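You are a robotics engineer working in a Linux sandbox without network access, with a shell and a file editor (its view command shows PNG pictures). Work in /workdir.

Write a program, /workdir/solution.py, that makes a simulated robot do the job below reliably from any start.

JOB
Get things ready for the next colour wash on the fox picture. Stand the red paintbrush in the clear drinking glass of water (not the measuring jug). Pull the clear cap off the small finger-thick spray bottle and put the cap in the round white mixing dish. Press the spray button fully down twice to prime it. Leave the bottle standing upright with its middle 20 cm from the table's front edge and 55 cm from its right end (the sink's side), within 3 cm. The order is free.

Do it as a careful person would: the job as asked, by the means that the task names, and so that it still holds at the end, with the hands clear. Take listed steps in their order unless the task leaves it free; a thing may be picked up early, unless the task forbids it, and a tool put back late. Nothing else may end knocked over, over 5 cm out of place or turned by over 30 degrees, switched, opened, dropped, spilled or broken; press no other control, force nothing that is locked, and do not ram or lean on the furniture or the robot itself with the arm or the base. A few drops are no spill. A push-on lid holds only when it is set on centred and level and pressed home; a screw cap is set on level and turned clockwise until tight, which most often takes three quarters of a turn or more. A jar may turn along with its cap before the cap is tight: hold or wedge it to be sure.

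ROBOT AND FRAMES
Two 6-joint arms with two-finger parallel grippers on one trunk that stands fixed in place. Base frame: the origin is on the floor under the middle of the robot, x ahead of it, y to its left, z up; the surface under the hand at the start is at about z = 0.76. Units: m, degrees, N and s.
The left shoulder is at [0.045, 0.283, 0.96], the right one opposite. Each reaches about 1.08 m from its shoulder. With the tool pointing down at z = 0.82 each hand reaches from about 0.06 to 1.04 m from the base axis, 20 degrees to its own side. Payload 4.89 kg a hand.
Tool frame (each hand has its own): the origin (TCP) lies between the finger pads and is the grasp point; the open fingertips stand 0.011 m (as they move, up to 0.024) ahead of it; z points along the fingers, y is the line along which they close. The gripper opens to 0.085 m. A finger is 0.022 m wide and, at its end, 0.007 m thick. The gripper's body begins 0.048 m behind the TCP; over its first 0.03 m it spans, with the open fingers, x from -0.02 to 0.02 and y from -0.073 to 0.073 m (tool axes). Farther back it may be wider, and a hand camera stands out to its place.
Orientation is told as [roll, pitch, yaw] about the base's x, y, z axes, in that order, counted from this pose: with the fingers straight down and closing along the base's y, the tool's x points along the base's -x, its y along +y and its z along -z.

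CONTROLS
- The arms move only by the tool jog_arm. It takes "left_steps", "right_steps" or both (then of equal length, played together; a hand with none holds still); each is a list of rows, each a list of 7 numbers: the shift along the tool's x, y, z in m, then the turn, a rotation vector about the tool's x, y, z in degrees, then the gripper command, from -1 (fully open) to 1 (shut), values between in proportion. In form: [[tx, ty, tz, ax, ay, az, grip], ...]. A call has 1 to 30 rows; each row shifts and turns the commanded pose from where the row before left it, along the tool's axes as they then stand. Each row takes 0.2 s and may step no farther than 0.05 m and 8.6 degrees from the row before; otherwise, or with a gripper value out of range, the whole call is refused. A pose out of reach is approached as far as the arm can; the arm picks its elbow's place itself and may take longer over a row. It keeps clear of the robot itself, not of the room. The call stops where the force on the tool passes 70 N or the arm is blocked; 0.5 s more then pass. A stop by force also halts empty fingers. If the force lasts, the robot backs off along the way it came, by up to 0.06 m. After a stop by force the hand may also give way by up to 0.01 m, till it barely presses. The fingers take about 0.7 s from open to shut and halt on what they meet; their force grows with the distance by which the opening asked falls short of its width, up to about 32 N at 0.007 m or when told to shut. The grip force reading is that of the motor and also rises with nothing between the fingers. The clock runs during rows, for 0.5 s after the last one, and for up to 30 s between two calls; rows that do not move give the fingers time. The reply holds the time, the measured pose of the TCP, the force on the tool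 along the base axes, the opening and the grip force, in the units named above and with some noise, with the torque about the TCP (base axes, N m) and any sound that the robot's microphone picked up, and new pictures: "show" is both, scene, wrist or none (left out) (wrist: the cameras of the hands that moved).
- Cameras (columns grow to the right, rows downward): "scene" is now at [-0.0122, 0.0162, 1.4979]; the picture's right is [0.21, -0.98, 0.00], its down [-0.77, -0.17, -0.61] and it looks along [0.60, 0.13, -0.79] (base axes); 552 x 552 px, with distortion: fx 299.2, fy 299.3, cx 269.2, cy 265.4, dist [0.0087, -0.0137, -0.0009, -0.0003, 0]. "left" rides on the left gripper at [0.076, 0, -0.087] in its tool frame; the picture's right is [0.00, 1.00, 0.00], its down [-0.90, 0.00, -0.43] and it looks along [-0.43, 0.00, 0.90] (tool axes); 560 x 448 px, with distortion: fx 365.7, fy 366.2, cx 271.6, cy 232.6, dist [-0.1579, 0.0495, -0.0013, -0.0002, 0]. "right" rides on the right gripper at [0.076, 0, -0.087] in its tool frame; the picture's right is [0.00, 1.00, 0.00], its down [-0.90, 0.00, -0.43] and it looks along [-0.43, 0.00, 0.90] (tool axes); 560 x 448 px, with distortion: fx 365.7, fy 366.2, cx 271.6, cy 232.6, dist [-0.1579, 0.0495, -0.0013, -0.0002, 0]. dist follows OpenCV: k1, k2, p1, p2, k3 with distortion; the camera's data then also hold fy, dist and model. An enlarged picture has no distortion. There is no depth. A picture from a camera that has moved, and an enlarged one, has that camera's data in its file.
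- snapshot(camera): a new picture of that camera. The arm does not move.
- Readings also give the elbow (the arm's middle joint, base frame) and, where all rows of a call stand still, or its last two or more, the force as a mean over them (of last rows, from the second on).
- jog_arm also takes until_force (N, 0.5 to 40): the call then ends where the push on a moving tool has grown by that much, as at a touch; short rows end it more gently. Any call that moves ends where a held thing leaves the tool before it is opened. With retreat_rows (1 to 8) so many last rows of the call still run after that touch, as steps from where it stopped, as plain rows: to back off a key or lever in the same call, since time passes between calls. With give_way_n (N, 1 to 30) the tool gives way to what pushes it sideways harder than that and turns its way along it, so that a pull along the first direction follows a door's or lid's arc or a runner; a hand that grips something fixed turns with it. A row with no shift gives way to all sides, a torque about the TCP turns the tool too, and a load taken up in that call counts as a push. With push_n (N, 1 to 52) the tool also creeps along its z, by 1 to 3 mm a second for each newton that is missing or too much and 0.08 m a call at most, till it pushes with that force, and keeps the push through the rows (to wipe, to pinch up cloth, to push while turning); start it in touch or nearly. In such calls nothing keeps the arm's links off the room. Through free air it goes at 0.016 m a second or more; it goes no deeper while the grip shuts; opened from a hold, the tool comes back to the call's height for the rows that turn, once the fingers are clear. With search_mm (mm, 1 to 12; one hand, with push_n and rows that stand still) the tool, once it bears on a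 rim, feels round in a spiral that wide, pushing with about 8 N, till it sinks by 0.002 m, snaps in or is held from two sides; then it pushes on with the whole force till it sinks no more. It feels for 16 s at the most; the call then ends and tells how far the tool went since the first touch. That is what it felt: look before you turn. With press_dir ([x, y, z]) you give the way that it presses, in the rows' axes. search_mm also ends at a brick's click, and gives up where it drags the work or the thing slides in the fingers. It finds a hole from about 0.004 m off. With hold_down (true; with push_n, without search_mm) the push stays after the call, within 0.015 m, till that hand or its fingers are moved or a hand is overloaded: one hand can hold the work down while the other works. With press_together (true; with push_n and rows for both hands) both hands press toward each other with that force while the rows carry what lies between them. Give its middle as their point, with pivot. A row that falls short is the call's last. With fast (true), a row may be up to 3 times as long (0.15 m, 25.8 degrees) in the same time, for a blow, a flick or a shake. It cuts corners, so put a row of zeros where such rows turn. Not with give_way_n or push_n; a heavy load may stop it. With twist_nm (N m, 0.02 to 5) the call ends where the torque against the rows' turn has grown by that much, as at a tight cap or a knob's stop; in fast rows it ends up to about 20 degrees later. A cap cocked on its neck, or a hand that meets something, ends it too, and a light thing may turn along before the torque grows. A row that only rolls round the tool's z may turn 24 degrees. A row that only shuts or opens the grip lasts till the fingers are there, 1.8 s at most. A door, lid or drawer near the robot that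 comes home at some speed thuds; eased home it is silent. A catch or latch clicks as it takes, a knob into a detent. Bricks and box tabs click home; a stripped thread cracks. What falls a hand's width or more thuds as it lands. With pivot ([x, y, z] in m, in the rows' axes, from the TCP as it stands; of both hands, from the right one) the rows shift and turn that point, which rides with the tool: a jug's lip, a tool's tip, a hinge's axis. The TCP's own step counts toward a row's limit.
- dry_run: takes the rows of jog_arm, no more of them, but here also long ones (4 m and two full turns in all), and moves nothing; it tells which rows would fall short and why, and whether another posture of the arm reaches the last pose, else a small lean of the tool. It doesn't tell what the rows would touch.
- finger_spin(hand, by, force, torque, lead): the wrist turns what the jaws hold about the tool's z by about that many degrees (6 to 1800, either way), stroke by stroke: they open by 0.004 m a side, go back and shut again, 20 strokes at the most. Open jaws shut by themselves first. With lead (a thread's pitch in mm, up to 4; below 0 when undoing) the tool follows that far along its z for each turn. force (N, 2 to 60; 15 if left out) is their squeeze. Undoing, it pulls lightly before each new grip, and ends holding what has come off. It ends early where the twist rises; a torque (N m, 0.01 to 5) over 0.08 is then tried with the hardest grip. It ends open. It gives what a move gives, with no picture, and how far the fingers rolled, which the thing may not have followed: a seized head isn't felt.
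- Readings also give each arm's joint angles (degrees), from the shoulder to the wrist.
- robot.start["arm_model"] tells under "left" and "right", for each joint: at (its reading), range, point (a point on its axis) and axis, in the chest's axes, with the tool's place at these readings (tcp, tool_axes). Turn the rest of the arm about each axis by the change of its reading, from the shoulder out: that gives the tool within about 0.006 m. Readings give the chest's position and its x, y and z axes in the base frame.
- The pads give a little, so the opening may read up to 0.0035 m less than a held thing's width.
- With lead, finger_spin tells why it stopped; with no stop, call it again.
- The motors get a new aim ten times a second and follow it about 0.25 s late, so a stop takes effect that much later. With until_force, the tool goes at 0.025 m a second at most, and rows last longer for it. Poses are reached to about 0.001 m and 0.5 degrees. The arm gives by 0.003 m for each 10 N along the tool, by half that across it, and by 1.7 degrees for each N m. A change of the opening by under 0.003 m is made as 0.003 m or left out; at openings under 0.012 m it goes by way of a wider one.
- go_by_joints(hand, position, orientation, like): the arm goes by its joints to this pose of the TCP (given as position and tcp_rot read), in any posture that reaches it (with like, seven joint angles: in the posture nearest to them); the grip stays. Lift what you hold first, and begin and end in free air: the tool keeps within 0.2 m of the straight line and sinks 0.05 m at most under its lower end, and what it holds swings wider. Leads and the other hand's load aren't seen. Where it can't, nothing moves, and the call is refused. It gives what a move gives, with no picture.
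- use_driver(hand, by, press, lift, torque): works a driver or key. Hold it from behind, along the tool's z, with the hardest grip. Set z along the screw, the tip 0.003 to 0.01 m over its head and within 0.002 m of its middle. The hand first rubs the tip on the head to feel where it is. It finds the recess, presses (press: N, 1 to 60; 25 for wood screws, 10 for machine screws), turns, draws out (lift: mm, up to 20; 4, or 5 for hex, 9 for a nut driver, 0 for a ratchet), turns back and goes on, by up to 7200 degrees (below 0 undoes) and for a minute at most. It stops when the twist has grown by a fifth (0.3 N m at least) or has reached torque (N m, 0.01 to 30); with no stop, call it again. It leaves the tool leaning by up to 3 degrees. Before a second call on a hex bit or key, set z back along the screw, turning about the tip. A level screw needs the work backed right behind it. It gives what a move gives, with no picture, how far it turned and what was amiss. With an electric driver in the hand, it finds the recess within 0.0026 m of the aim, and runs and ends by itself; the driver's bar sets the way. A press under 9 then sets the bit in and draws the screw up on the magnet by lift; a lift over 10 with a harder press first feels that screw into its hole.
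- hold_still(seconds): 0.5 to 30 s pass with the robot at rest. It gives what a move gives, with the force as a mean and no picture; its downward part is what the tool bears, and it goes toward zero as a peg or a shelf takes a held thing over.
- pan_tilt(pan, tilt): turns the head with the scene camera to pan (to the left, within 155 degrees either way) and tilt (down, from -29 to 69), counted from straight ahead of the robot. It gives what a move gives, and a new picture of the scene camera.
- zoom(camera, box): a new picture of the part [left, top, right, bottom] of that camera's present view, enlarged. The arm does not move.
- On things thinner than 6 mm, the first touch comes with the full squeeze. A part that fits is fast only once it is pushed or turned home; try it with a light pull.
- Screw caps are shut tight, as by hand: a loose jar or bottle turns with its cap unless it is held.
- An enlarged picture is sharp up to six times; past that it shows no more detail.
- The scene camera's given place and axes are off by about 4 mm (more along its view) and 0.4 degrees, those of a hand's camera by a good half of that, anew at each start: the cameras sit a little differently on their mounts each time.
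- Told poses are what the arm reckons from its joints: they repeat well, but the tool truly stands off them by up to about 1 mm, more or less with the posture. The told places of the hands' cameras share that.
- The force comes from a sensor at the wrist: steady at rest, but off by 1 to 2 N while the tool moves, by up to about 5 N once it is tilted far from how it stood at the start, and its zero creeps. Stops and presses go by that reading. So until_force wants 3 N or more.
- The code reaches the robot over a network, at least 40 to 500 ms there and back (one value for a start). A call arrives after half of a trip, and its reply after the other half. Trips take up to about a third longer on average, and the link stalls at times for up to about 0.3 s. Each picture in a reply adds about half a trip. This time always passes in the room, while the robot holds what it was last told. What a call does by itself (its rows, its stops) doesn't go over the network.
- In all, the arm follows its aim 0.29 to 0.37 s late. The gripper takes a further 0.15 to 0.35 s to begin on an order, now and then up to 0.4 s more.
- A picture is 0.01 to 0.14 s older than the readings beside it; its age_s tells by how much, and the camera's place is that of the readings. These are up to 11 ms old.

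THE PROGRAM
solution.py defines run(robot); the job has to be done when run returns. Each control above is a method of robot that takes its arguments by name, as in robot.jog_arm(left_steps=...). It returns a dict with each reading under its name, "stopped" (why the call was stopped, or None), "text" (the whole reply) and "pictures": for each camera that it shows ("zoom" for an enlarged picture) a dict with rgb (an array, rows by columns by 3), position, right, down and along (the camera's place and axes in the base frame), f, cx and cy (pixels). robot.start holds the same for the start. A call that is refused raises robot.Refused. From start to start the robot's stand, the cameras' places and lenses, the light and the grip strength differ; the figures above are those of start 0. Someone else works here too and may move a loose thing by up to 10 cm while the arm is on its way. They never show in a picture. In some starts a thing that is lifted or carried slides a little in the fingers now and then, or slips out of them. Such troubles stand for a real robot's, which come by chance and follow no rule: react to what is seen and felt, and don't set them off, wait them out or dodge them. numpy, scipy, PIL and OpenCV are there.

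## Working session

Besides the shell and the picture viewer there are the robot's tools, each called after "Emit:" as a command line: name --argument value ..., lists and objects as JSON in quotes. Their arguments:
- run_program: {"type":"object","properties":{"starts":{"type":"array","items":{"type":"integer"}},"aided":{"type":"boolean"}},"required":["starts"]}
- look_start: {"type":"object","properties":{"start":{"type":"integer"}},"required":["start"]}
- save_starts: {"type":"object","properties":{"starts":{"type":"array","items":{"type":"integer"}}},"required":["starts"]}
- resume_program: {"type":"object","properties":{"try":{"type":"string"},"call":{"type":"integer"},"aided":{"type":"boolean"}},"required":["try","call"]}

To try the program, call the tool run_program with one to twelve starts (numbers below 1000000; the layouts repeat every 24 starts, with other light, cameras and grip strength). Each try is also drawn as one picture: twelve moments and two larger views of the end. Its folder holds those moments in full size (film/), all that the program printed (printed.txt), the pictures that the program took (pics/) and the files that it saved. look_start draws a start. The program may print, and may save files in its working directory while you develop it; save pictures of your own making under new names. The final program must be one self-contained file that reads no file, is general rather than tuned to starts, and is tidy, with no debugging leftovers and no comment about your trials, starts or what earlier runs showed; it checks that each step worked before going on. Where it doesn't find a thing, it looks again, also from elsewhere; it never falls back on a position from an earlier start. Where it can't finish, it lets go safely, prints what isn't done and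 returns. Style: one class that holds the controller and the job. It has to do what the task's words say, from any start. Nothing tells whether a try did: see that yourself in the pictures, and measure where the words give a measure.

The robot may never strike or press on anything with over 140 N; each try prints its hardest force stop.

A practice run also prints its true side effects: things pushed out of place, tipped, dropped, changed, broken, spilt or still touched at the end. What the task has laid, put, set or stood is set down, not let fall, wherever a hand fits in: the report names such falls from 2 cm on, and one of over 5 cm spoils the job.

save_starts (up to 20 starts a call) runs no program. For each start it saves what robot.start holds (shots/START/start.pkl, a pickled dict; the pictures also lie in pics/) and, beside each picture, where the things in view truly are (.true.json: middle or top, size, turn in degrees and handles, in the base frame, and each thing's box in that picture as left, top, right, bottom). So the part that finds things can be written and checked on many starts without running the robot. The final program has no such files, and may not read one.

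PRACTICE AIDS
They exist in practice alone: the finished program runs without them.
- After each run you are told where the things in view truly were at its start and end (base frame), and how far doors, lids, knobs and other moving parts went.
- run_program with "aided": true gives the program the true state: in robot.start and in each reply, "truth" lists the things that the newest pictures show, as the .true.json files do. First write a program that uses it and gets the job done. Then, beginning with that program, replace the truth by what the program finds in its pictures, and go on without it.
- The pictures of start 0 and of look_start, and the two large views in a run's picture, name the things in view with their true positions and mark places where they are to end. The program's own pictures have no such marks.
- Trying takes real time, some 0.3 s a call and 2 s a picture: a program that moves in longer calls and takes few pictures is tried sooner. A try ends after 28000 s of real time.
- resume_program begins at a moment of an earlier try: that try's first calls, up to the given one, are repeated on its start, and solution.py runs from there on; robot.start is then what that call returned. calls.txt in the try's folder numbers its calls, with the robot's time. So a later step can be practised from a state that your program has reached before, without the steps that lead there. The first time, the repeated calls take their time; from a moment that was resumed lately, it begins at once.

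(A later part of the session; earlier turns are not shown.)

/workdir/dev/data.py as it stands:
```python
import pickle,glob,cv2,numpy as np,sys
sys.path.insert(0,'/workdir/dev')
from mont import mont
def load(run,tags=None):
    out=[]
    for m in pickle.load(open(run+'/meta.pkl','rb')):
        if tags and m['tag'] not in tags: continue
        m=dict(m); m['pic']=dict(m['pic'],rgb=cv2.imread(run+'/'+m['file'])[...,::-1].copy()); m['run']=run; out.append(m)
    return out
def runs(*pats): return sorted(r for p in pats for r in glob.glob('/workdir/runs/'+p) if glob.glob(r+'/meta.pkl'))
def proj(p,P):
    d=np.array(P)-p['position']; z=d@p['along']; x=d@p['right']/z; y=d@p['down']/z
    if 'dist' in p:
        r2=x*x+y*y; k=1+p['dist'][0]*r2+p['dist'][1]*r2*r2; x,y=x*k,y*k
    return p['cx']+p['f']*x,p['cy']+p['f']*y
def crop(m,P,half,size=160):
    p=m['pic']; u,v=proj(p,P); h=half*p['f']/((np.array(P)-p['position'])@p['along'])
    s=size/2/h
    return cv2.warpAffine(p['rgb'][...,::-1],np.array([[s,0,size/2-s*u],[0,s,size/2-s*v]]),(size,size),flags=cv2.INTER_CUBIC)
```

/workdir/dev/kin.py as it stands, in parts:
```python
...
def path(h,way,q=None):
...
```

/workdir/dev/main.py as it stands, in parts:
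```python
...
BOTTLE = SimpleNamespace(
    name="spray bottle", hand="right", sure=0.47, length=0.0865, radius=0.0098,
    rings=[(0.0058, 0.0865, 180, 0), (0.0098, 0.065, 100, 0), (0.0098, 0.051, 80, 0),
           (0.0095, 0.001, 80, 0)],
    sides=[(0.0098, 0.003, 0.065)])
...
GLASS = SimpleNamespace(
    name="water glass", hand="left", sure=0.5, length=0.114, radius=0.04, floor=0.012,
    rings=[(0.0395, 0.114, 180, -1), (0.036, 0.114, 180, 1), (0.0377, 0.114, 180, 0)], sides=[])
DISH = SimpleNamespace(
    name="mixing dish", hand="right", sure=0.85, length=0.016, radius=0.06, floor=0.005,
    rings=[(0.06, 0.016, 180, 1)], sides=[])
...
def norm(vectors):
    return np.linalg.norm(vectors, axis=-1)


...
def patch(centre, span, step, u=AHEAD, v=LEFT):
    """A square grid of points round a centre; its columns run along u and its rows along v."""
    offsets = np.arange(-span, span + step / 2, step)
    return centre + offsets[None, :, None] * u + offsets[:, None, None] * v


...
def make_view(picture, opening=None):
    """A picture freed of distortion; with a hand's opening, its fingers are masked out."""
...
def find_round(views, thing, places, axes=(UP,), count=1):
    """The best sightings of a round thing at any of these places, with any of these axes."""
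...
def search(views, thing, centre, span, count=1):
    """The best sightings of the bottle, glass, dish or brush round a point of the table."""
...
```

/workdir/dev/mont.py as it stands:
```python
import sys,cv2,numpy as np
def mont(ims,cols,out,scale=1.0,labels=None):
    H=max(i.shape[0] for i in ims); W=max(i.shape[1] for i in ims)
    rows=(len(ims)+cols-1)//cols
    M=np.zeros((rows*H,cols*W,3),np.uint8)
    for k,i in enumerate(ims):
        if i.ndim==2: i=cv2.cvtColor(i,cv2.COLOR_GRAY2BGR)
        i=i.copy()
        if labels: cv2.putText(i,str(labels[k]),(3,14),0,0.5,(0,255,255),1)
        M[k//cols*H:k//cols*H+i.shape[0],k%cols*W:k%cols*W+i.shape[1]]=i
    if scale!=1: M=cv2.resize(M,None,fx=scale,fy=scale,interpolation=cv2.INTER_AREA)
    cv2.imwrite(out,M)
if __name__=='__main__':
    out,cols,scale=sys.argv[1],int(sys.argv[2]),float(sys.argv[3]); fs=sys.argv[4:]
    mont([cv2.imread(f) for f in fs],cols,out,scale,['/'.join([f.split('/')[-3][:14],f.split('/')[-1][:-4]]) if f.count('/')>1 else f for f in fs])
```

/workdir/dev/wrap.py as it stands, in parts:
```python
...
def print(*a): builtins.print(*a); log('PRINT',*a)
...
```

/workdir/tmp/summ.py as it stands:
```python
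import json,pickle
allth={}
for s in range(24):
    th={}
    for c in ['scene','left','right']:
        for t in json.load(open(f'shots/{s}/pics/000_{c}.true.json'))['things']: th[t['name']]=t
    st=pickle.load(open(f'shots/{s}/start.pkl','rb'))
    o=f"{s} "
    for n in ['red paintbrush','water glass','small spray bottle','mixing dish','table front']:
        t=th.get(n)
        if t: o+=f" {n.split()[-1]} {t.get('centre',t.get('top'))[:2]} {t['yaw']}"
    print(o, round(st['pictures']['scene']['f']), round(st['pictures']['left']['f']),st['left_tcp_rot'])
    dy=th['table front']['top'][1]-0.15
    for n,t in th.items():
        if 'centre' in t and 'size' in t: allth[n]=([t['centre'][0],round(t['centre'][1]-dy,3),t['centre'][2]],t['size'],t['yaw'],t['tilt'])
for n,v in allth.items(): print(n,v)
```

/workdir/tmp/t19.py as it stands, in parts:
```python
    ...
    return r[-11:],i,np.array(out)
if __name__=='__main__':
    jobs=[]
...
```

```bash
cd /workdir && ls runs/024_start100 runs/024_start109; ls runs/024_start109/pics | head -80 | tr '\n' ' '; echo; cut -c1-220 runs/024_start100/calls.txt | sed -n 1,110p
```

```text
runs/024_start100:
calls.txt
film
film.png
pics
printed.txt
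solution.py

runs/024_start109:
calls.txt
film
film.png
pics
printed.txt
solution.py
000_left.json 000_left.png 000_right.json 000_right.png 000_scene.json 000_scene.png 004_right.json 004_right.png 006_right.json 006_right.png 008_scene.json 008_scene.png 009_zoom.json 009_zoom.png 010_zoom.json 010_zoom.png 011_zoom.json 011_zoom.png 012_zoom.json 012_zoom.png 013_zoom.json 013_zoom.png 014_zoom.json 014_zoom.png 018_right.json 018_right.png 021_right.json 021_right.png 023_right.json 023_right.png 042_right.json 042_right.png 044_right.json 044_right.png 047_zoom.json 047_zoom.png 048_zoom.json 048_zoom.png 049_zoom.json 049_zoom.png 050_zoom.json 050_zoom.png 051_zoom.json 051_zoom.png 052_zoom.json 052_zoom.png 056_right.json 056_right.png 058_right.json 058_right.png 062_right.json 062_right.png 065_right.json 065_right.png 069_right.json 069_right.png 072_right.json 072_right.png 076_right.json 076_right.png 080_right.json 080_right.png 082_right.json 082_right.png 084_right.json 084_right.png 103_right.json 103_right.png 114_right.json 114_right.png 116_right.json 116_right.png 140_left.json 140_left.png 142_left.json 142_left.png 146_left.json 146_left.png 148_left.json 148_left.png 
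1 3.4 s jog_arm
2 6.9 s jog_arm
3 7.2 s snapshot
4 8.8 s jog_arm
5 9.0 s snapshot
6 10.9 s jog_arm
7 12.2 s pan_tilt
8 12.5 s zoom
9 12.8 s zoom
10 13.1 s zoom
11 13.5 s zoom
12 13.8 s zoom
13 14.1 s zoom
14 17.0 s jog_arm
15 20.7 s jog_arm
16 20.9 s snapshot
17 22.7 s jog_arm
18 22.9 s snapshot
19 25.1 s jog_arm
20 25.3 s snapshot
21 27.1 s jog_arm
22 28.3 s jog_arm
23 32.4 s jog_arm
24 34.3 s jog_arm
25 35.9 s jog_arm
26 40.4 s jog_arm
27 42.6 s jog_arm
28 44.2 s jog_arm
29 45.9 s jog_arm
30 47.0 s jog_arm
31 49.4 s jog_arm
32 50.9 s jog_arm
33 52.4 s jog_arm
34 52.6 s snapshot
35 54.4 s jog_arm
36 54.6 s snapshot
37 58.5 s jog_arm
38 59.6 s jog_arm
39 59.8 s zoom
40 60.1 s zoom
41 60.5 s zoom
42 60.8 s zoom
43 61.1 s zoom
44 61.5 s zoom
45 64.2 s jog_arm
46 66.6 s jog_arm
47 66.8 s snapshot
48 68.7 s jog_arm
49 68.9 s snapshot
50 71.9 s jog_arm
51 72.1 s zoom
52 72.4 s zoom
53 72.7 s zoom
54 73.0 s zoom
55 73.3 s zoom
56 73.6 s zoom
57 76.4 s jog_arm
58 78.8 s jog_arm
59 79.0 s snapshot
60 80.9 s jog_arm
61 81.1 s snapshot
62 82.8 s jog_arm
63 84.9 s jog_arm
64 85.2 s snapshot
65 87.0 s jog_arm
66 87.2 s snapshot
67 88.8 s jog_arm
68 90.9 s jog_arm
69 91.1 s snapshot
70 93.0 s jog_arm
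71 93.2 s snapshot
72 94.8 s jog_arm
73 96.5 s jog_arm
74 96.7 s snapshot
75 98.5 s jog_arm
76 98.8 s snapshot
77 100.3 s jog_arm
78 101.8 s jog_arm
79 102.0 s snapshot
80 103.9 s jog_arm
81 104.1 s snapshot
82 105.7 s jog_arm
83 109.7 s jog_arm
84 109.9 s snapshot
85 111.6 s jog_arm
86 113.7 s jog_arm
87 114.8 s jog_arm
88 115.0 s snapshot
89 116.8 s jog_arm
90 118.0 s jog_arm
91 123.5 s jog_arm
92 124.6 s jog_arm
93 124.8 s zoom
94 125.1 s zoom
95 125.4 s zoom
96 125.8 s zoom
97 126.1 s zoom
98 126.5 s zoom
99 130.6 s jog_arm
100 132.7 s jog_arm
101 132.9 s snapshot
102 134.8 s jog_arm
103 135.0 s snapshot
104 136.6 s jog_arm
105 138.7 s jog_arm
106 138.9 s snapshot
107 140.8 s jog_arm
108 141.0 s snapshot
109 143.8 s jog_arm
110 144.0 s zoom
```

```bash
cd /workdir && cut -c1-260 runs/024_start109/calls.txt | sed -n 60,125p
```

```text
60 86.9 s snapshot
61 88.2 s jog_arm
62 89.9 s jog_arm
63 90.2 s snapshot
64 91.6 s jog_arm
65 93.3 s jog_arm
66 93.7 s snapshot
67 95.6 s jog_arm
68 96.0 s snapshot
69 98.3 s jog_arm
70 98.6 s snapshot
71 100.6 s jog_arm
72 102.3 s jog_arm
73 108.2 s jog_arm
74 111.4 s jog_arm
75 113.5 s jog_arm
76 114.7 s jog_arm
77 117.6 s jog_arm
78 119.2 s jog_arm
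79 123.9 s jog_arm
80 125.7 s jog_arm
81 127.4 s jog_arm
82 132.2 s jog_arm
83 133.3 s jog_arm
84 133.7 s snapshot
85 135.0 s jog_arm
86 136.4 s jog_arm
87 138.8 s jog_arm
88 140.3 s jog_arm
89 142.2 s jog_arm
90 144.6 s jog_arm
91 147.2 s jog_arm
92 149.6 s jog_arm
93 149.9 s snapshot
94 153.3 s jog_arm
95 153.7 s snapshot
96 159.1 s jog_arm
97 161.5 s jog_arm
98 162.8 s jog_arm
99 167.0 s jog_arm
100 169.3 s jog_arm
101 173.5 s jog_arm
102 175.8 s jog_arm
103 177.6 s jog_arm
104 178.7 s jog_arm
105 180.2 s jog_arm
106 182.6 s jog_arm
107 187.9 s jog_arm
108 189.0 s jog_arm
109 190.2 s jog_arm
110 191.3 s jog_arm
111 193.1 s jog_arm
112 194.6 s jog_arm
113 200.5 s jog_arm
114 200.9 s snapshot
115 202.8 s jog_arm
116 203.2 s snapshot
117 210.7 s jog_arm
118 214.5 s jog_arm
119 214.8 s snapshot
120 217.6 s jog_arm
121 218.0 s snapshot
122 221.8 s jog_arm
123 222.1 s snapshot
124 224.5 s jog_arm
125 226.0 s jog_arm
```

View /workdir/runs/024_start109/film.png

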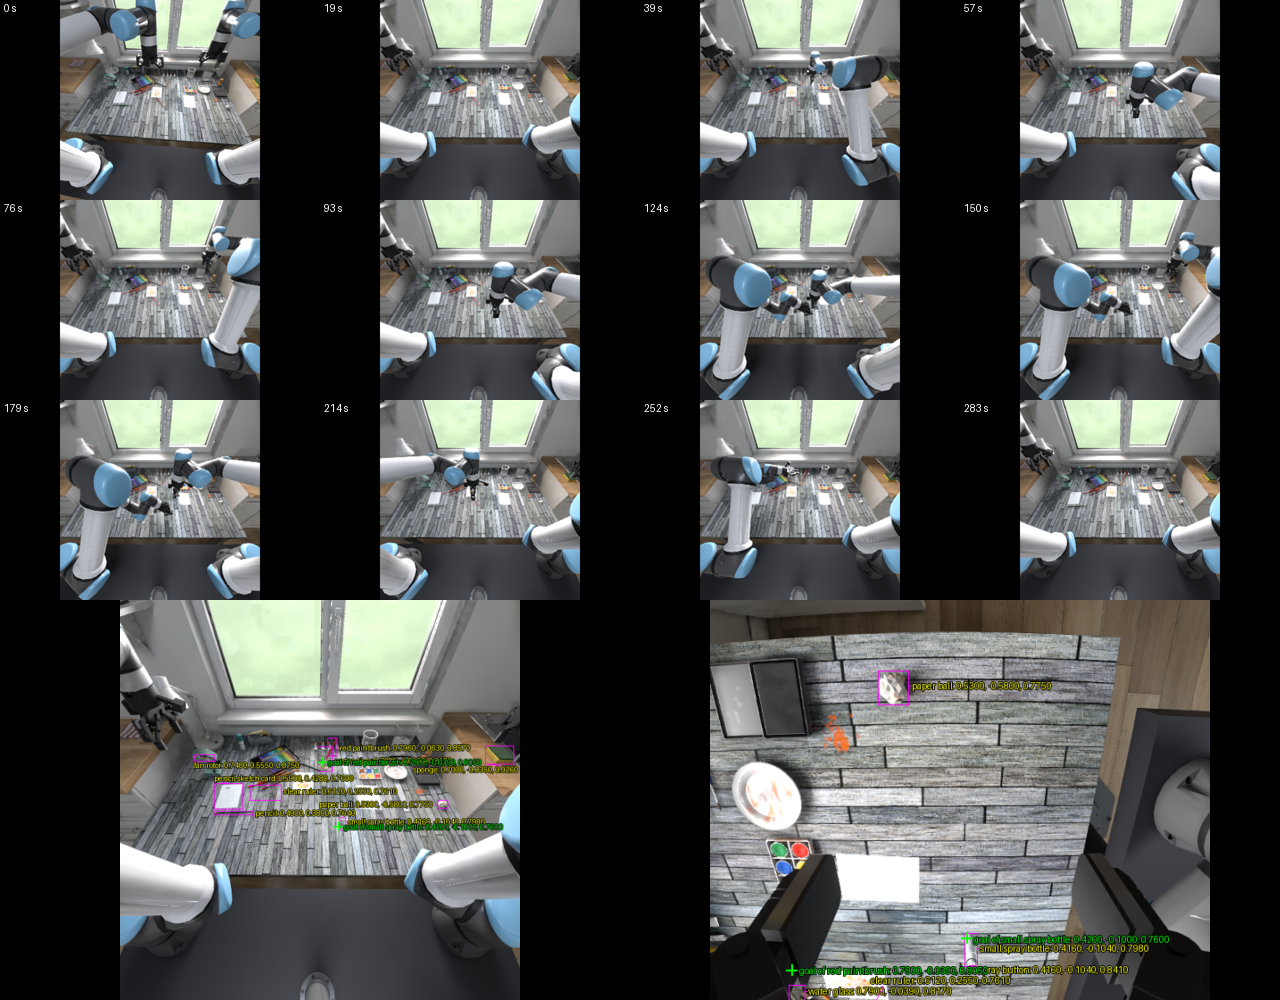

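```bash
cd /workdir && cat dev/wrap.py; cat dev/summ.py | head -50; ls runs/024_start100/pics/*.png | xargs -n1 basename | head -90 | tr '\n' ' '
```

```text
# ======================= development harness =======================
import pickle, time, builtins
LOG=open('log.txt','w'); META=[]; TRUTH={}
def log(*a): builtins.print(*a,file=LOG,flush=True)
def print(*a): builtins.print(*a); log('PRINT',*a)
class Proxy:
    def __init__(s,robot): s.r=robot; s.start=robot.start; s.Refused=robot.Refused; s.n=0; s.job=None; s.hook=None; s.note(robot.start)
    def note(s,r):
        for t in r.get('truth') or []: TRUTH[t['name']]=t
    def __getattr__(s,name):
        def f(**kw):
            import sys
            stack=[]; fr=sys._getframe(2)
            while fr and fr.f_code.co_name!='run': stack.append(fr.f_code.co_name); fr=fr.f_back
            where='<'.join(x for x in stack if x not in('jog','achieve','<genexpr>'))
            if s.n>LIMIT: raise SystemExit('call limit')
            if s.hook: s.hook(s,name,kw,where)
            r=getattr(s.r,name)(**kw); s.n+=1; s.note(r)
            if name=='jog_arm':
                h='left' if 'left_steps' in kw else 'right'
                log(s.n,'t%.0f'%r['t'],h[0],len(kw[h+'_steps']),r[h+'_position'],r[h+'_tcp_rot'],'F',r[h+'_force'],'w',r[h+'_width'],r.get('heard') or '',(r['stopped'] or '')[:50],where)
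            for c,p in (r.get('pictures') or {}).items():
                fn='d%03d.jpg'%len(META); fn=fn[:-3]+'png'; cv2.imwrite(fn,p['rgb'][...,::-1])
                rd={**s.job.readings,**r}
                META.append(dict(tag=where,cam=kw.get('camera','scene'),zoom=c=='zoom',file=fn,pic={k:v for k,v in p.items() if k!='rgb'},truth=dict(TRUTH),width={h:rd[h+'_width'] for h in('left','right')},poses={h:(rd[h+'_position'],rd[h+'_tcp_rot']) for h in('left','right')}))
                pickle.dump(META,open('meta.pkl','wb')); log(s.n,'PIC',len(META)-1,c,where)
            return r
        return f
def spy(name):
    f=globals()[name]
    def g(*a,**k):
        t=time.process_time(); r=f(*a,**k)
        thing=next((x.name for x in a if hasattr(x,'sure')),'')
        log('   SEE',name,thing,[(round(float(x.score),2),x.place.round(4).tolist(),x.axis.round(2).tolist()) for x in r] if isinstance(r,list) else r,'%.1fs'%(time.process_time()-t))
        return r
    globals()[name]=g
for _n in('find_round','find_handle','handle_on_rim','open_end_down','table_corner'): spy(_n)
HOOK=None; LIMIT=550
def run(robot):
    p=Proxy(robot); p.job=WashSetup(p); p.hook=HOOK; p.job.run()
import sys,glob,re,pickle,numpy as np
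for r in sorted(glob.glob('/workdir/runs/'+sys.argv[1]+'_*'),key=lambda r:int(r.split('start')[-1])):
    L=open(r+'/log.txt').read().split('\n'); T=pickle.load(open(r+'/meta.pkl','rb'))[-1]['truth']
    def sc(name,lo): return ' '.join(m[1] for l in L if (m:=re.search('SEE '+name+r' +\[\(([\d.]+)',l)) and float(m[1])>lo)
    t=lambda n:'%s t%s'%(T[n]['centre'],T[n]['tilt']) if n in T else '?'
    print(r.split('start')[-1],'cap',t('spray bottle cap'),'bottle',t('small spray bottle'),'brush',t('red paintbrush'),'clicks',sum('click' in l for l in L))
    if len(sys.argv)>2: print('    B',sc('find_round spray bottle',0.42),'| G',sc('find_round water glass',0.5),'| D',sc('find_round mixing dish',0.75),'| C',sc('find_round cap',0),'| H',sc('find_handle',0.7))
    for l in L:
        if l.startswith('PRINT') and 'job is done' not in l: print('    ',l[6:150])
000_left.png 000_right.png 000_scene.png 004_right.png 006_right.png 008_scene.png 009_zoom.png 010_zoom.png 011_zoom.png 012_zoom.png 013_zoom.png 014_zoom.png 018_right.png 020_right.png 022_right.png 041_right.png 043_right.png 047_zoom.png 048_zoom.png 049_zoom.png 050_zoom.png 051_zoom.png 052_zoom.png 056_right.png 058_right.png 061_zoom.png 062_zoom.png 063_zoom.png 064_zoom.png 065_zoom.png 066_zoom.png 070_right.png 072_right.png 076_right.png 078_right.png 082_right.png 084_right.png 088_right.png 090_right.png 094_right.png 096_right.png 100_right.png 104_right.png 111_zoom.png 112_zoom.png 113_zoom.png 114_zoom.png 115_zoom.png 116_zoom.png 120_right.png 122_right.png 126_right.png 128_right.png 130_zoom.png 131_zoom.png 132_zoom.png 133_zoom.png 134_zoom.png 135_zoom.png 139_right.png 141_right.png 145_right.png 147_right.png 150_right.png 152_right.png 157_right.png 163_zoom.png 164_zoom.png 165_zoom.png 166_zoom.png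 167_zoom.png 168_zoom.png 172_right.png 174_right.png 177_right.png 180_right.png 182_zoom.png 183_zoom.png 184_zoom.png 185_zoom.png 186_zoom.png 187_zoom.png 191_right.png 193_right.png 196_right.png 198_right.png 202_right.png 204_right.png 207_right.png 209_right.png xargs: basename: terminated by signal 13
```

View /workdir/runs/024_start100/film.png

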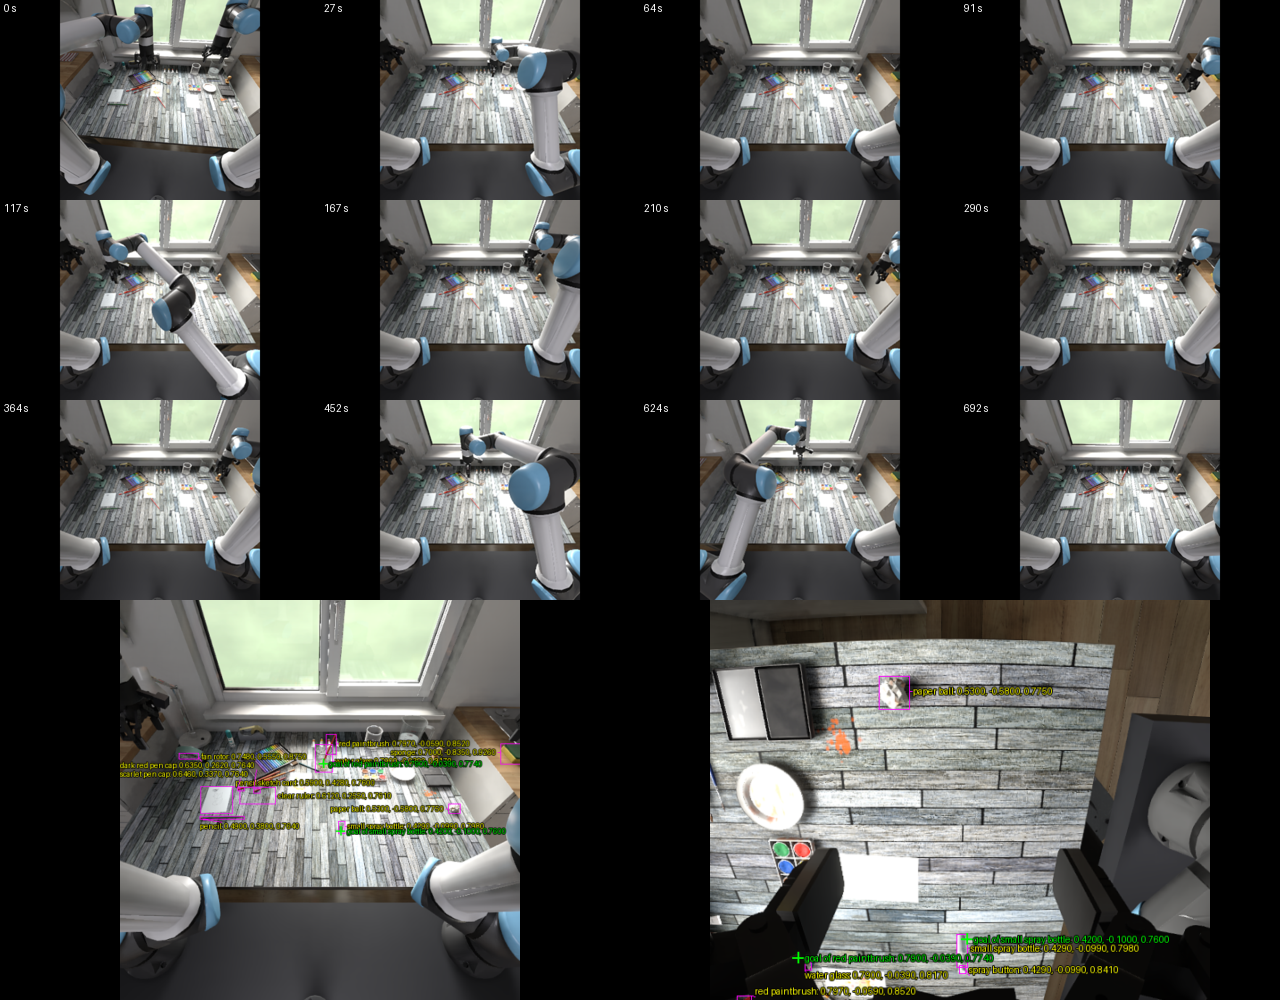

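```bash
cd /workdir && cat runs/024_start100/pics/056_right.json; echo; cat > dev/off.py <<'EOF'
import json,cv2,glob,sys,numpy as np
sys.path.insert(0,'/workdir/dev')
def pic(path):
    p=json.load(open(path[:-4]+'.json')); p['rgb']=cv2.imread(path)[...,::-1].copy(); return p
EOF
python3 - <<'EOF'
import sys; sys.path.insert(0,'dev')
from off import *; from main import *
R='runs/024_start100/pics/'
for a,b in (('056','058'),('070','072'),('120','122'),('126','128')):
    v=[make_view(pic(R+x+'_right.png'),0.085) for x in (a,b)]
    print(a,v[1].eye,[(round(float(s.score),2),s.place.round(3)) for s in search(v,DISH,np.array([.75,-.42,.76]),0.12,2)])
for x in range(47,53):
    v=make_view(pic(R+'%03d_zoom.png'%x)); print(x,[(round(float(s.score),2),s.place.round(3)) for s in search([v],DISH,np.array([.72,-.42,.76]),0.21,3)])
im=np.hstack([cv2.imread(R+x+'_right.png') for x in ('056','058')]); cv2.imwrite('tmp/a.png',im)
EOF
```

```text
{"position": [0.6175, -0.4675, 1.088], "right": [-1.0, 0.005, -0.0017], "down": [0.0038, 0.9035, 0.4285], "along": [0.0037, 0.4285, -0.9035], "f": 365.7, "cx": 271.6, "cy": 232.6, "fy": 366.2, "dist": [-0.1579, 0.0495, -0.0013, -0.0002, 0], "model": "radial", "age_s": 0.112}
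056 [ 0.7373 -0.4675  1.0888] [(0.77, array([ 0.751, -0.419,  0.76 ])), (0.44, array([ 0.85, -0.34,  0.76]))]
070 [ 0.7411 -0.4686  1.0892] [(0.76, array([ 0.748, -0.421,  0.76 ])), (0.54, array([ 0.867, -0.376,  0.76 ]))]
120 [ 0.7111 -0.6221  1.0874] [(0.92, array([ 0.75 , -0.423,  0.76 ])), (0.48, array([ 0.632, -0.471,  0.76 ]))]
126 [ 0.6323 -0.5267  1.0869] [(0.9, array([ 0.748, -0.421,  0.76 ])), (0.45, array([ 0.662, -0.527,  0.76 ]))]
47 [(0.76, array([ 0.726, -0.411,  0.76 ])), (0.72, array([ 0.702, -0.565,  0.76 ])), (0.67, array([ 0.597, -0.443,  0.76 ]))]
48 [(0.64, array([ 0.853, -0.29 ,  0.76 ])), (0.62, array([ 0.885, -0.29 ,  0.76 ])), (0.6, array([ 0.905, -0.255,  0.76 ]))]
49 []
50 [(0.8, array([ 0.733, -0.412,  0.76 ])), (0.73, array([ 0.7  , -0.565,  0.76 ])), (0.59, array([ 0.563, -0.558,  0.76 ]))]
51 [(0.61, array([ 0.727, -0.29 ,  0.76 ])), (0.59, array([ 0.733, -0.228,  0.76 ])), (0.54, array([ 0.646, -0.28 ,  0.76 ]))]
52 []
```

View /workdir/tmp/a.png

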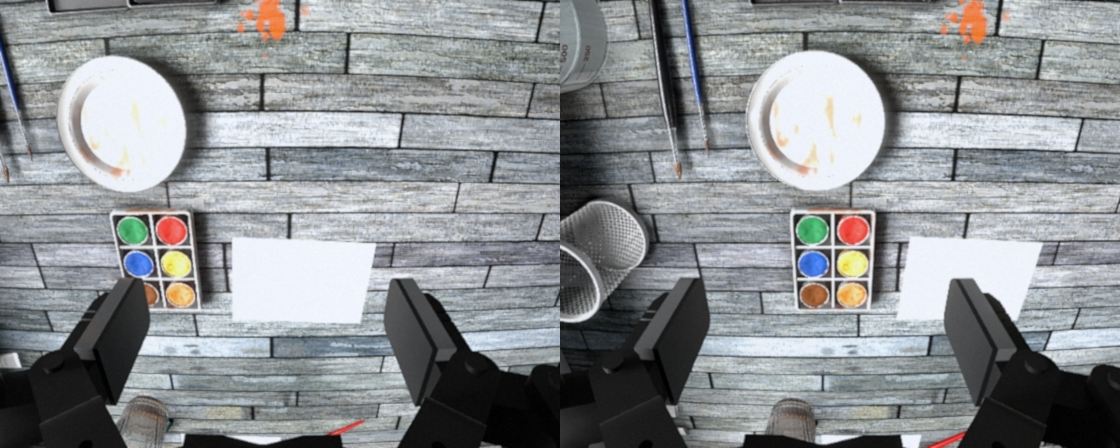

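```bash
cd /workdir && ls -d runs/* | sed 's/_start.*//' | sort | uniq -c | tr '\n' ' '; echo; nproc; python3 - <<'EOF'
import sys; sys.path.insert(0,'dev')
from data import *
import collections,pickle
c=collections.Counter()
for r in runs('*'):
    for m in pickle.load(open(r+'/meta.pkl','rb')):
        c[(m['tag'][:70],m.get('cam'))]+=1
for k,v in c.most_common(45): print(v,k)
EOF
```

```text
      1 runs/003       1 runs/004       1 runs/005       1 runs/006       1 runs/007       1 runs/008       8 runs/009       1 runs/010      12 runs/011       6 runs/012       5 runs/013       1 runs/014       5 runs/015       1 runs/016       1 runs/017      10 runs/018       4 runs/019       4 runs/020       6 runs/021       4 runs/022       5 runs/023      12 runs/024 
2
2074 ('look<look_down<close_views<locate<bottle_placed', 'right')
354 ('look<look_down<overview<guesses<locate<bottle_placed', 'right')
210 ('enlarge<scene_view<scan<bottle_placed', 'scene')
204 ('enlarge<scene_view<scan<guesses<locate<bottle_placed', 'scene')
125 ('look<look_down<pull_cap<move_cap', 'right')
94 ('tile', 'scene')
80 ('up', 'right')
78 ('survey', 'right')
72 ('look<look_down<close_views<locate<brush_in_glass', 'left')
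70 ('bottle', 'right')
70 ('look<find_goal<bottle_placed', 'right')
70 ('look<<lambda><changes<find_cap<recover_cap<move_cap', 'right')
54 ('enlarge<scene_view<scan<pull_cap<move_cap', 'scene')
52 ('look<look_down<close_views<free_spot<move_bottle', 'right')
48 ('look<look_down<close_views<locate<pick_brush<move_brush', 'left')
48 ('look<look_down<close_views<locate<locate<bottle_placed', 'right')
47 ('look<move_bottle', 'right')
46 ('look<changes<recover_cap<move_cap', 'right')
40 ('near', 'right')
40 ('down', 'right')
40 ('far', 'right')
40 ('look<look_down<close_views<locate<pull_cap<move_cap', 'right')
40 ('look<look_down<close_views<locate<bottle_placed<hold_bottle<pull_cap<m', 'right')
39 ('heldcap', 'right')
39 ('brush', 'left')
36 ('look<look_down<close_views<locate<locate<brush_in_glass', 'left')
35 ('scene_view<scan<bottle_placed', 'scene')
30 ('look<changes<cap_in_dish', 'right')
30 ('look<pick_brush<move_brush', 'left')
29 ('scene', 'scene')
29 ('gripped', 'right')
28 ('reftile', 'scene')
28 ('endtile', 'scene')
28 ('look<move_cap', 'right')
28 ('look<look_down<close_views<locate<locate<pick_brush<move_brush', 'left')
25 ('heldbrush', 'left')
25 ('look<hold_bottle<pull_cap<move_cap', 'right')
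24 ('room', 'scene')
24 ('enlarge<scene_view<<lambda><changes<find_cap<recover_cap<move_cap', 'scene')
21 ('enlarge<scene_view<move_brush', 'scene')
20 ('two', 'right')
20 ('twogoal', 'right')
20 ('look<look_down<close_views<free_spot<recover_cap<move_cap', 'right')
18 ('refhand', 'right')
18 ('nowtile', 'scene')
```

```bash
cd /workdir && for n in 018 019 020 021 023; do python3 dev/summ.py $n v 2>/dev/null | grep -E '^    B' | cut -c1-230; done
```

```text
    B 0.7 0.68 0.8 0.61 0.63 0.63 0.75 | G 0.74 0.77 0.9 0.79 0.86 | D 1.0 0.98 0.82 | C 0.33 0.22 | H 0.95 0.95 0.94 0.95 0.95 0.94 1.04
    B 0.67 0.49 0.66 0.76 0.64 0.65 0.71 0.72 | G 0.61 0.66 0.55 0.81 0.66 0.78 | D 0.99 0.99 0.86 | C 0.19 0.2 | H 0.94 0.94 0.98 0.94 0.94 0.96 0.94 1.0
    B 0.72 0.76 0.82 0.64 0.65 0.72 0.74 | G 0.75 0.84 0.84 0.85 0.84 0.83 | D 1.0 0.99 0.96 | C 0.39 0.2 | H 0.95 0.95 0.95 0.95 0.96 1.01
    B 0.61 0.73 0.77 0.61 0.58 0.66 0.73 | G 0.62 0.71 0.81 0.76 0.77 | D 0.95 1.0 0.82 | C 0.41 0.2 | H 1.0 0.99 0.96 0.95 0.96 0.96 0.86
    B 0.66 0.68 0.78 0.6 0.6 0.69 0.68 | G 0.67 0.69 0.82 0.72 0.77 | D 0.99 0.96 0.77 | C 0.19 0.15 | H 0.94 0.95 0.95 0.98 0.94 0.94 0.94 0.99
    B 0.6 0.71 0.8 0.6 0.58 0.6 0.69 | G 0.77 0.6 0.61 0.71 0.69 0.62 | D 1.0 0.98 | C 0.41 0.22 | H 0.94 0.94 0.95 0.95 0.95 0.96
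    B 0.69 0.75 0.79 0.64 0.65 0.69 0.76 | G 0.78 0.84 0.89 0.82 0.82 | D 0.99 0.98 0.83 | C 0.51 0.23 | H 0.92 0.96 0.92 0.94 0.95 0.95 0.98
    B 0.69 0.48 0.71 0.82 0.66 0.65 0.7 0.68 | G 0.79 0.83 0.66 0.71 0.85 0.65 | D 1.0 1.0 0.93 | C 0.46 0.23 | H 0.94 0.95 0.97 0.97 0.94 0.95 0.95 1.0
    B 0.65 0.71 0.81 0.63 0.6 0.67 0.77 | G 0.71 0.8 0.78 0.92 0.8 0.81 | D 1.0 0.98 0.9 | C 0.45 0.22 | H 0.96 0.96 0.94 0.95 0.94 1.04
    B 0.68 0.71 0.82 0.63 0.61 0.73 0.71 | G 0.58 0.79 0.82 0.76 0.77 | D 0.95 0.99 0.86 | C 0.52 0.28 | H 0.97 0.97 0.94 0.95 0.96 0.95 0.98
    B 0.67 0.49 0.65 0.78 0.67 0.63 0.73 0.72 | G 0.55 | D 0.99 0.99 0.87 | C 0.26 0.19 0.14 | H 
    B 0.62 0.73 0.77 0.64 0.6 0.67 0.72 | G 0.6 | D 0.94 1.0 0.91 | C 0.41 0.4 0.25 | H 
    B 0.66 0.68 0.78 0.65 0.62 0.7 0.69 | G 0.68 | D 0.99 0.97 0.84 | C 0.22 0.26 0.17 | H 
    B 0.68 0.75 0.79 0.65 0.65 0.69 0.77 | G 0.77 | D 1.0 0.98 | C 0.37 0.49 0.39 | H 
    B 0.67 0.46 0.71 0.77 0.45 0.45 0.46 0.46 0.45 0.45 0.44 0.46 0.47 0.46 0.64 0.46 0.55 0.45 0.44 0.44 0.48 0.45 0.48 0.46 0.51 0.43 0.7 0.45 0.47 0.56 0.43 0.48 0.44 0.48 0.44 0.43 0.47 0.46 0.48 0.44 0.46 0.5 0.44 0.69 0.45 0
    B 0.7 0.7 0.79 0.54 0.6 0.7 0.65 0.64 | G 0.71 0.82 0.82 0.86 0.8 0.75 | D  | C  | H 0.94 0.91 0.95 0.94 0.95 0.95 0.94 0.92 0.94 1.01
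    B 0.61 0.48 0.69 0.8 0.65 0.44 0.47 0.48 0.47 0.45 0.43 0.45 0.5 0.62 0.46 0.46 0.43 0.55 0.46 0.48 0.45 0.44 0.46 0.51 0.69 0.45 0.44 0.62 0.47 0.48 0.45 0.45 0.49 0.7 0.46 0.44 0.46 0.46 0.62 0.43 0.43 0.45 0.48 0.45 0.43 0.
    B 0.57 0.72 0.82 0.57 0.5 0.62 0.66 0.7 0.69 | G 0.73 0.62 0.59 0.58 0.65 0.51 | D  | C  | H 0.96 0.99 0.95 0.95 0.96 0.95 0.95 0.97 0.96 1.01
    B 0.67 0.49 0.66 0.76 0.44 0.6 0.69 0.63 0.63 | G 0.63 | D  | C  | H 
    B 0.64 0.69 0.79 0.63 0.69 0.59 0.58 | G 0.66 | D  | C  | H 
    B 0.66 0.43 0.69 0.78 0.64 0.64 | G 0.68 | D  | C  | H 
    B 0.63 0.51 0.7 0.81 0.57 0.65 0.63 0.65 | G 0.75 | D  | C  | H 
    B 0.63 0.49 0.68 0.79 0.58 0.7 0.59 0.59 | G 0.67 | D  | C  | H 
    B 0.68 0.61 0.75 | G  | D  | C  | H 
    B 0.69 0.73 0.75 0.71 0.8 0.57 0.56 0.65 0.71 | G 0.71 0.85 0.89 0.88 0.83 0.84 | D 1.0 0.99 0.99 0.8 | C 0.43 0.19 | H 0.95 0.95 0.95 0.99 0.95 0.95 0.95 0.95 0.95 0.95 0.95 1.01
    B 0.69 0.67 0.6 0.63 0.76 0.57 0.56 0.65 0.68 | G 0.67 0.71 0.8 0.78 0.68 0.78 0.78 0.69 | D 0.99 0.89 0.82 0.99 0.85 | C 0.43 0.24 | H 0.93 0.84 0.93 0.94 0.95 0.93 0.93 0.94 0.95 0.94 0.95
    B 0.67 0.47 0.6 0.56 0.62 0.75 0.52 0.48 0.67 0.55 | G 0.71 0.6 0.88 0.87 0.71 0.82 | D 0.99 0.99 0.99 0.99 0.79 | C 0.25 0.19 | H 0.94 0.93 0.97 0.94 0.94 0.95 0.95 0.96 0.94 0.95 0.94 1.0
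    B 0.69 0.73 0.7 0.82 0.64 0.61 0.64 0.71 | G 0.66 0.71 0.74 0.73 0.74 0.7 0.75 0.76 | D 0.99 1.0 1.0 0.86 | C 0.45 0.25 | H 0.95 1.0 0.94 0.94 0.94 0.93 0.92 0.94 0.94 0.94 1.0
    B 0.7 0.75 0.71 0.74 0.81 0.6 0.62 0.65 0.74 | G 0.7 0.74 0.86 0.84 0.56 0.76 0.82 0.75 | D 1.0 0.99 0.99 0.97 | C 0.44 0.22 | H 0.94 0.94 0.96 0.97 0.95 0.95 0.76 0.95 0.96 0.95 1.05
```

```bash
cd /workdir && cat > dev/sets.py <<'EOF'
"""pairs of close views, tiles etc. from all runs"""
import sys,glob,re,os; sys.path.insert(0,'/workdir/dev')
from off import *; from data import load,runs
DY={}
def dy_of(start): return None
def shots(run):
    """list of pictures (dict) in order"""
    out=[]
    for f in sorted(glob.glob(run+'/pics/*.png'))[3:]:
        p=json.load(open(f[:-4]+'.json')); p['file']=f; p['cam']=f.split('_')[-1][:-4]; out.append(p)
    return out
def full(p): return dict(p,rgb=cv2.imread(p['file'])[...,::-1].copy())
def pairs(run):
    s=shots(run)
    for a,b in zip(s,s[1:]):
        if a['cam']==b['cam'] and a['cam'] in('left','right') and abs(b['position'][0]-a['position'][0]-0.12)<0.004 and abs(b['position'][1]-a['position'][1])<0.004 and abs(a['position'][2]-1.088)<0.01: yield a,b
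EOF
ls runs/018*/pics | head -5; for r in runs/011* runs/012* runs/013* runs/015* runs/018* runs/023*; do echo -n "$r:$(ls $r/pics 2>/dev/null| wc -l) "; done; echo
python3 - <<'EOF'
import sys; sys.path.insert(0,'dev')
from sets import *
for r in sorted(glob.glob('runs/024*')): print(r,[(a['cam'][0],np.round(b['position'][:2],2).tolist()) for a,b in pairs(r)][:9])
EOF
```

```text
runs/018_start17/pics:
000_left.json
000_left.png
000_right.json
000_right.png
runs/011_start10:78 runs/011_start11:74 runs/011_start12:78 runs/011_start13:78 runs/011_start14:62 runs/011_start15:78 runs/011_start16:78 runs/011_start17:74 runs/011_start18:78 runs/011_start19:78 runs/011_start20:78 runs/011_start21:78 runs/012_start10:76 runs/012_start11:76 runs/012_start12:76 runs/012_start13:76 runs/012_start18:76 runs/012_start19:76 runs/013_start11:68 runs/013_start13:68 runs/013_start15:68 runs/013_start18:68 runs/013_start20:68 runs/015_start11:68 runs/015_start13:68 runs/015_start15:68 runs/015_start18:68 runs/015_start19:68 runs/018_start17:80 runs/018_start20:80 runs/018_start24:80 runs/018_start25:80 runs/018_start26:80 runs/018_start27:80 runs/018_start28:80 runs/018_start29:80 runs/018_start30:80 runs/018_start31:80 runs/023_start40:122 runs/023_start41:132 runs/023_start42:126 runs/023_start43:122 runs/023_start44:126 
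runs/024_start100 [('r', [0.77, -0.19]), ('r', [0.44, -0.16]), ('r', [0.74, -0.47]), ('r', [0.74, -0.47]), ('r', [0.71, -0.62]), ('r', [0.63, -0.53]), ('r', [0.61, -0.5]), ('r', [0.62, -0.46]), ('r', [0.71, -0.62])]
runs/024_start101 [('r', [0.79, -0.14]), ('r', [0.43, -0.11]), ('r', [0.76, -0.43]), ('r', [0.43, -0.1]), ('r', [0.48, -0.17]), ('r', [0.43, -0.1]), ('r', [0.76, -0.42]), ('l', [0.81, -0.04]), ('l', [0.55, 0.02])]
runs/024_start102 [('r', [0.78, -0.08]), ('r', [0.43, -0.06]), ('r', [0.75, -0.37]), ('r', [0.43, -0.06]), ('r', [0.76, -0.37]), ('l', [0.79, 0.01]), ('l', [0.55, 0.07]), ('l', [0.8, 0.0]), ('r', [0.43, -0.06])]
runs/024_start103 [('r', [0.79, -0.19]), ('r', [0.43, -0.16]), ('r', [0.76, -0.48]), ('r', [0.43, -0.16]), ('r', [0.76, -0.48]), ('l', [0.79, -0.09]), ('l', [0.55, -0.04]), ('l', [0.79, -0.09]), ('r', [0.43, -0.16])]
runs/024_start104 [('r', [0.78, -0.13]), ('r', [0.43, -0.11]), ('r', [0.75, -0.41]), ('r', [0.43, -0.11]), ('r', [0.75, -0.41]), ('l', [0.8, -0.04]), ('l', [0.55, 0.02]), ('l', [0.8, -0.04]), ('r', [0.43, -0.11])]
runs/024_start105 [('r', [0.78, -0.18]), ('r', [0.43, -0.16]), ('r', [0.76, -0.47]), ('r', [0.43, -0.16]), ('r', [0.76, -0.47]), ('l', [0.79, -0.09]), ('l', [0.55, -0.03]), ('l', [0.79, -0.09]), ('r', [0.43, -0.16])]
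runs/024_start106 [('r', [0.78, -0.14]), ('r', [0.43, -0.11]), ('r', [0.76, -0.42]), ('r', [0.43, -0.11]), ('r', [0.76, -0.42]), ('l', [0.8, -0.04]), ('l', [0.55, 0.02]), ('l', [0.8, -0.05]), ('r', [0.43, -0.11])]
runs/024_start107 [('r', [0.77, -0.18]), ('r', [0.44, -0.16]), ('r', [0.74, -0.46]), ('r', [0.44, -0.16]), ('r', [0.74, -0.46]), ('l', [0.78, -0.09]), ('l', [0.55, -0.03]), ('l', [0.79, -0.09]), ('r', [0.44, -0.16])]
runs/024_start108 [('r', [0.8, -0.14]), ('r', [0.43, -0.11]), ('r', [0.77, -0.43]), ('r', [0.44, -0.11]), ('r', [0.76, -0.43]), ('r', [0.43, -0.11]), ('r', [0.76, -0.43]), ('l', [0.81, -0.04]), ('l', [0.57, 0.02])]
runs/024_start109 [('r', [0.78, -0.2]), ('r', [0.43, -0.16]), ('r', [0.76, -0.49]), ('r', [0.43, -0.17]), ('r', [0.76, -0.49]), ('l', [0.79, -0.1]), ('l', [0.55, -0.04]), ('l', [0.79, -0.09]), ('r', [0.43, -0.16])]
runs/024_start110 [('r', [0.79, -0.15]), ('r', [0.43, -0.11]), ('r', [0.77, -0.44]), ('r', [0.43, -0.11]), ('r', [0.77, -0.44]), ('l', [0.81, -0.05]), ('l', [0.56, 0.01]), ('l', [0.8, -0.04]), ('l', [0.8, -0.04])]
runs/024_start111 [('r', [0.79, -0.19]), ('r', [0.44, -0.16]), ('r', [0.77, -0.48]), ('r', [0.44, -0.15]), ('r', [0.77, -0.47]), ('l', [0.8, -0.09]), ('l', [0.57, -0.03]), ('l', [0.79, -0.09]), ('r', [0.44, -0.15])]
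```

```bash
cd /workdir && cat > dev/margin.py <<'EOF'
import sys; sys.path.insert(0,'/workdir/dev')
from sets import *
import main, pickle
from main import *
from multiprocessing import Pool
COUNTS=(20,40,64)
def fr(views,thing,places,n,count=3):
    orig=main.outline_match
    main.outline_match=lambda v,t,p,a,c: orig(v,t,p,a,n if c==20 else c)
    try: return main.find_round(views,thing,places,count=count)
    finally: main.outline_match=orig
def get_dy(run):
    if os.path.exists(run+'/meta.pkl'):
        for m in pickle.load(open(run+'/meta.pkl','rb')):
            if 'table front top' in m['truth']: return round(m['truth']['table front top']['top' if 'top' in m['truth']['table front top'] else 'centre'][1]-0.15,2)
    y=next(pairs(run))[1]['position'][1]; return round(round((y+0.088)/0.05)*0.05,2)
def work(run):
    out=[]
    ps=list(pairs(run))
    if not ps: return out
    dy=get_dy(run)
    T={'mixing dish':[(0.75,-0.32+dy)],'water glass':[(0.79,0.061+dy)],'spray bottle':[(0.772,-0.032+dy),(0.42,dy)]}
    for a,b in ps[:14]:
        v=[make_view(full(x),0.085) for x in (a,b)]
        c=np.array([b['position'][0]-0.01,b['position'][1]+0.056,0.76])
        for th in (DISH,GLASS,BOTTLE):
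            res={}
            for n in COUNTS:
                f=fr(v,th,patch(c,0.12,0.0015),n)
                tr=[float(s.score) for s in f if min(norm(s.place[:2]-t) for t in T[th.name])<0.012]
                fa=[(float(s.score),s.place[:2].round(2).tolist()) for s in f if min(norm(s.place[:2]-t) for t in T[th.name])>=0.012]
                res[n]=(max(tr,default=0),max(fa,default=(0,0)))
            out.append(dict(run=run,file=b['file'],thing=th.name,off=min(norm(c[:2]-t) for t in T[th.name]),res=res,dy=dy,c=c))
    return out
if __name__=='__main__':
    rs=sorted(glob.glob('runs/024*')+glob.glob('runs/018*')+glob.glob('runs/023*')+glob.glob('runs/015*')+glob.glob('runs/022*'))
    with Pool(2) as p: R=sum(p.map(work,rs,1),[])
    pickle.dump(R,open('tmp/margin.pkl','wb'))
EOF
export OMP_NUM_THREADS=1 OPENBLAS_NUM_THREADS=1; time timeout 570 python3 dev/margin.py
```

```text
real	8m48.614s
user	16m52.083s
sys	0m23.118s
```

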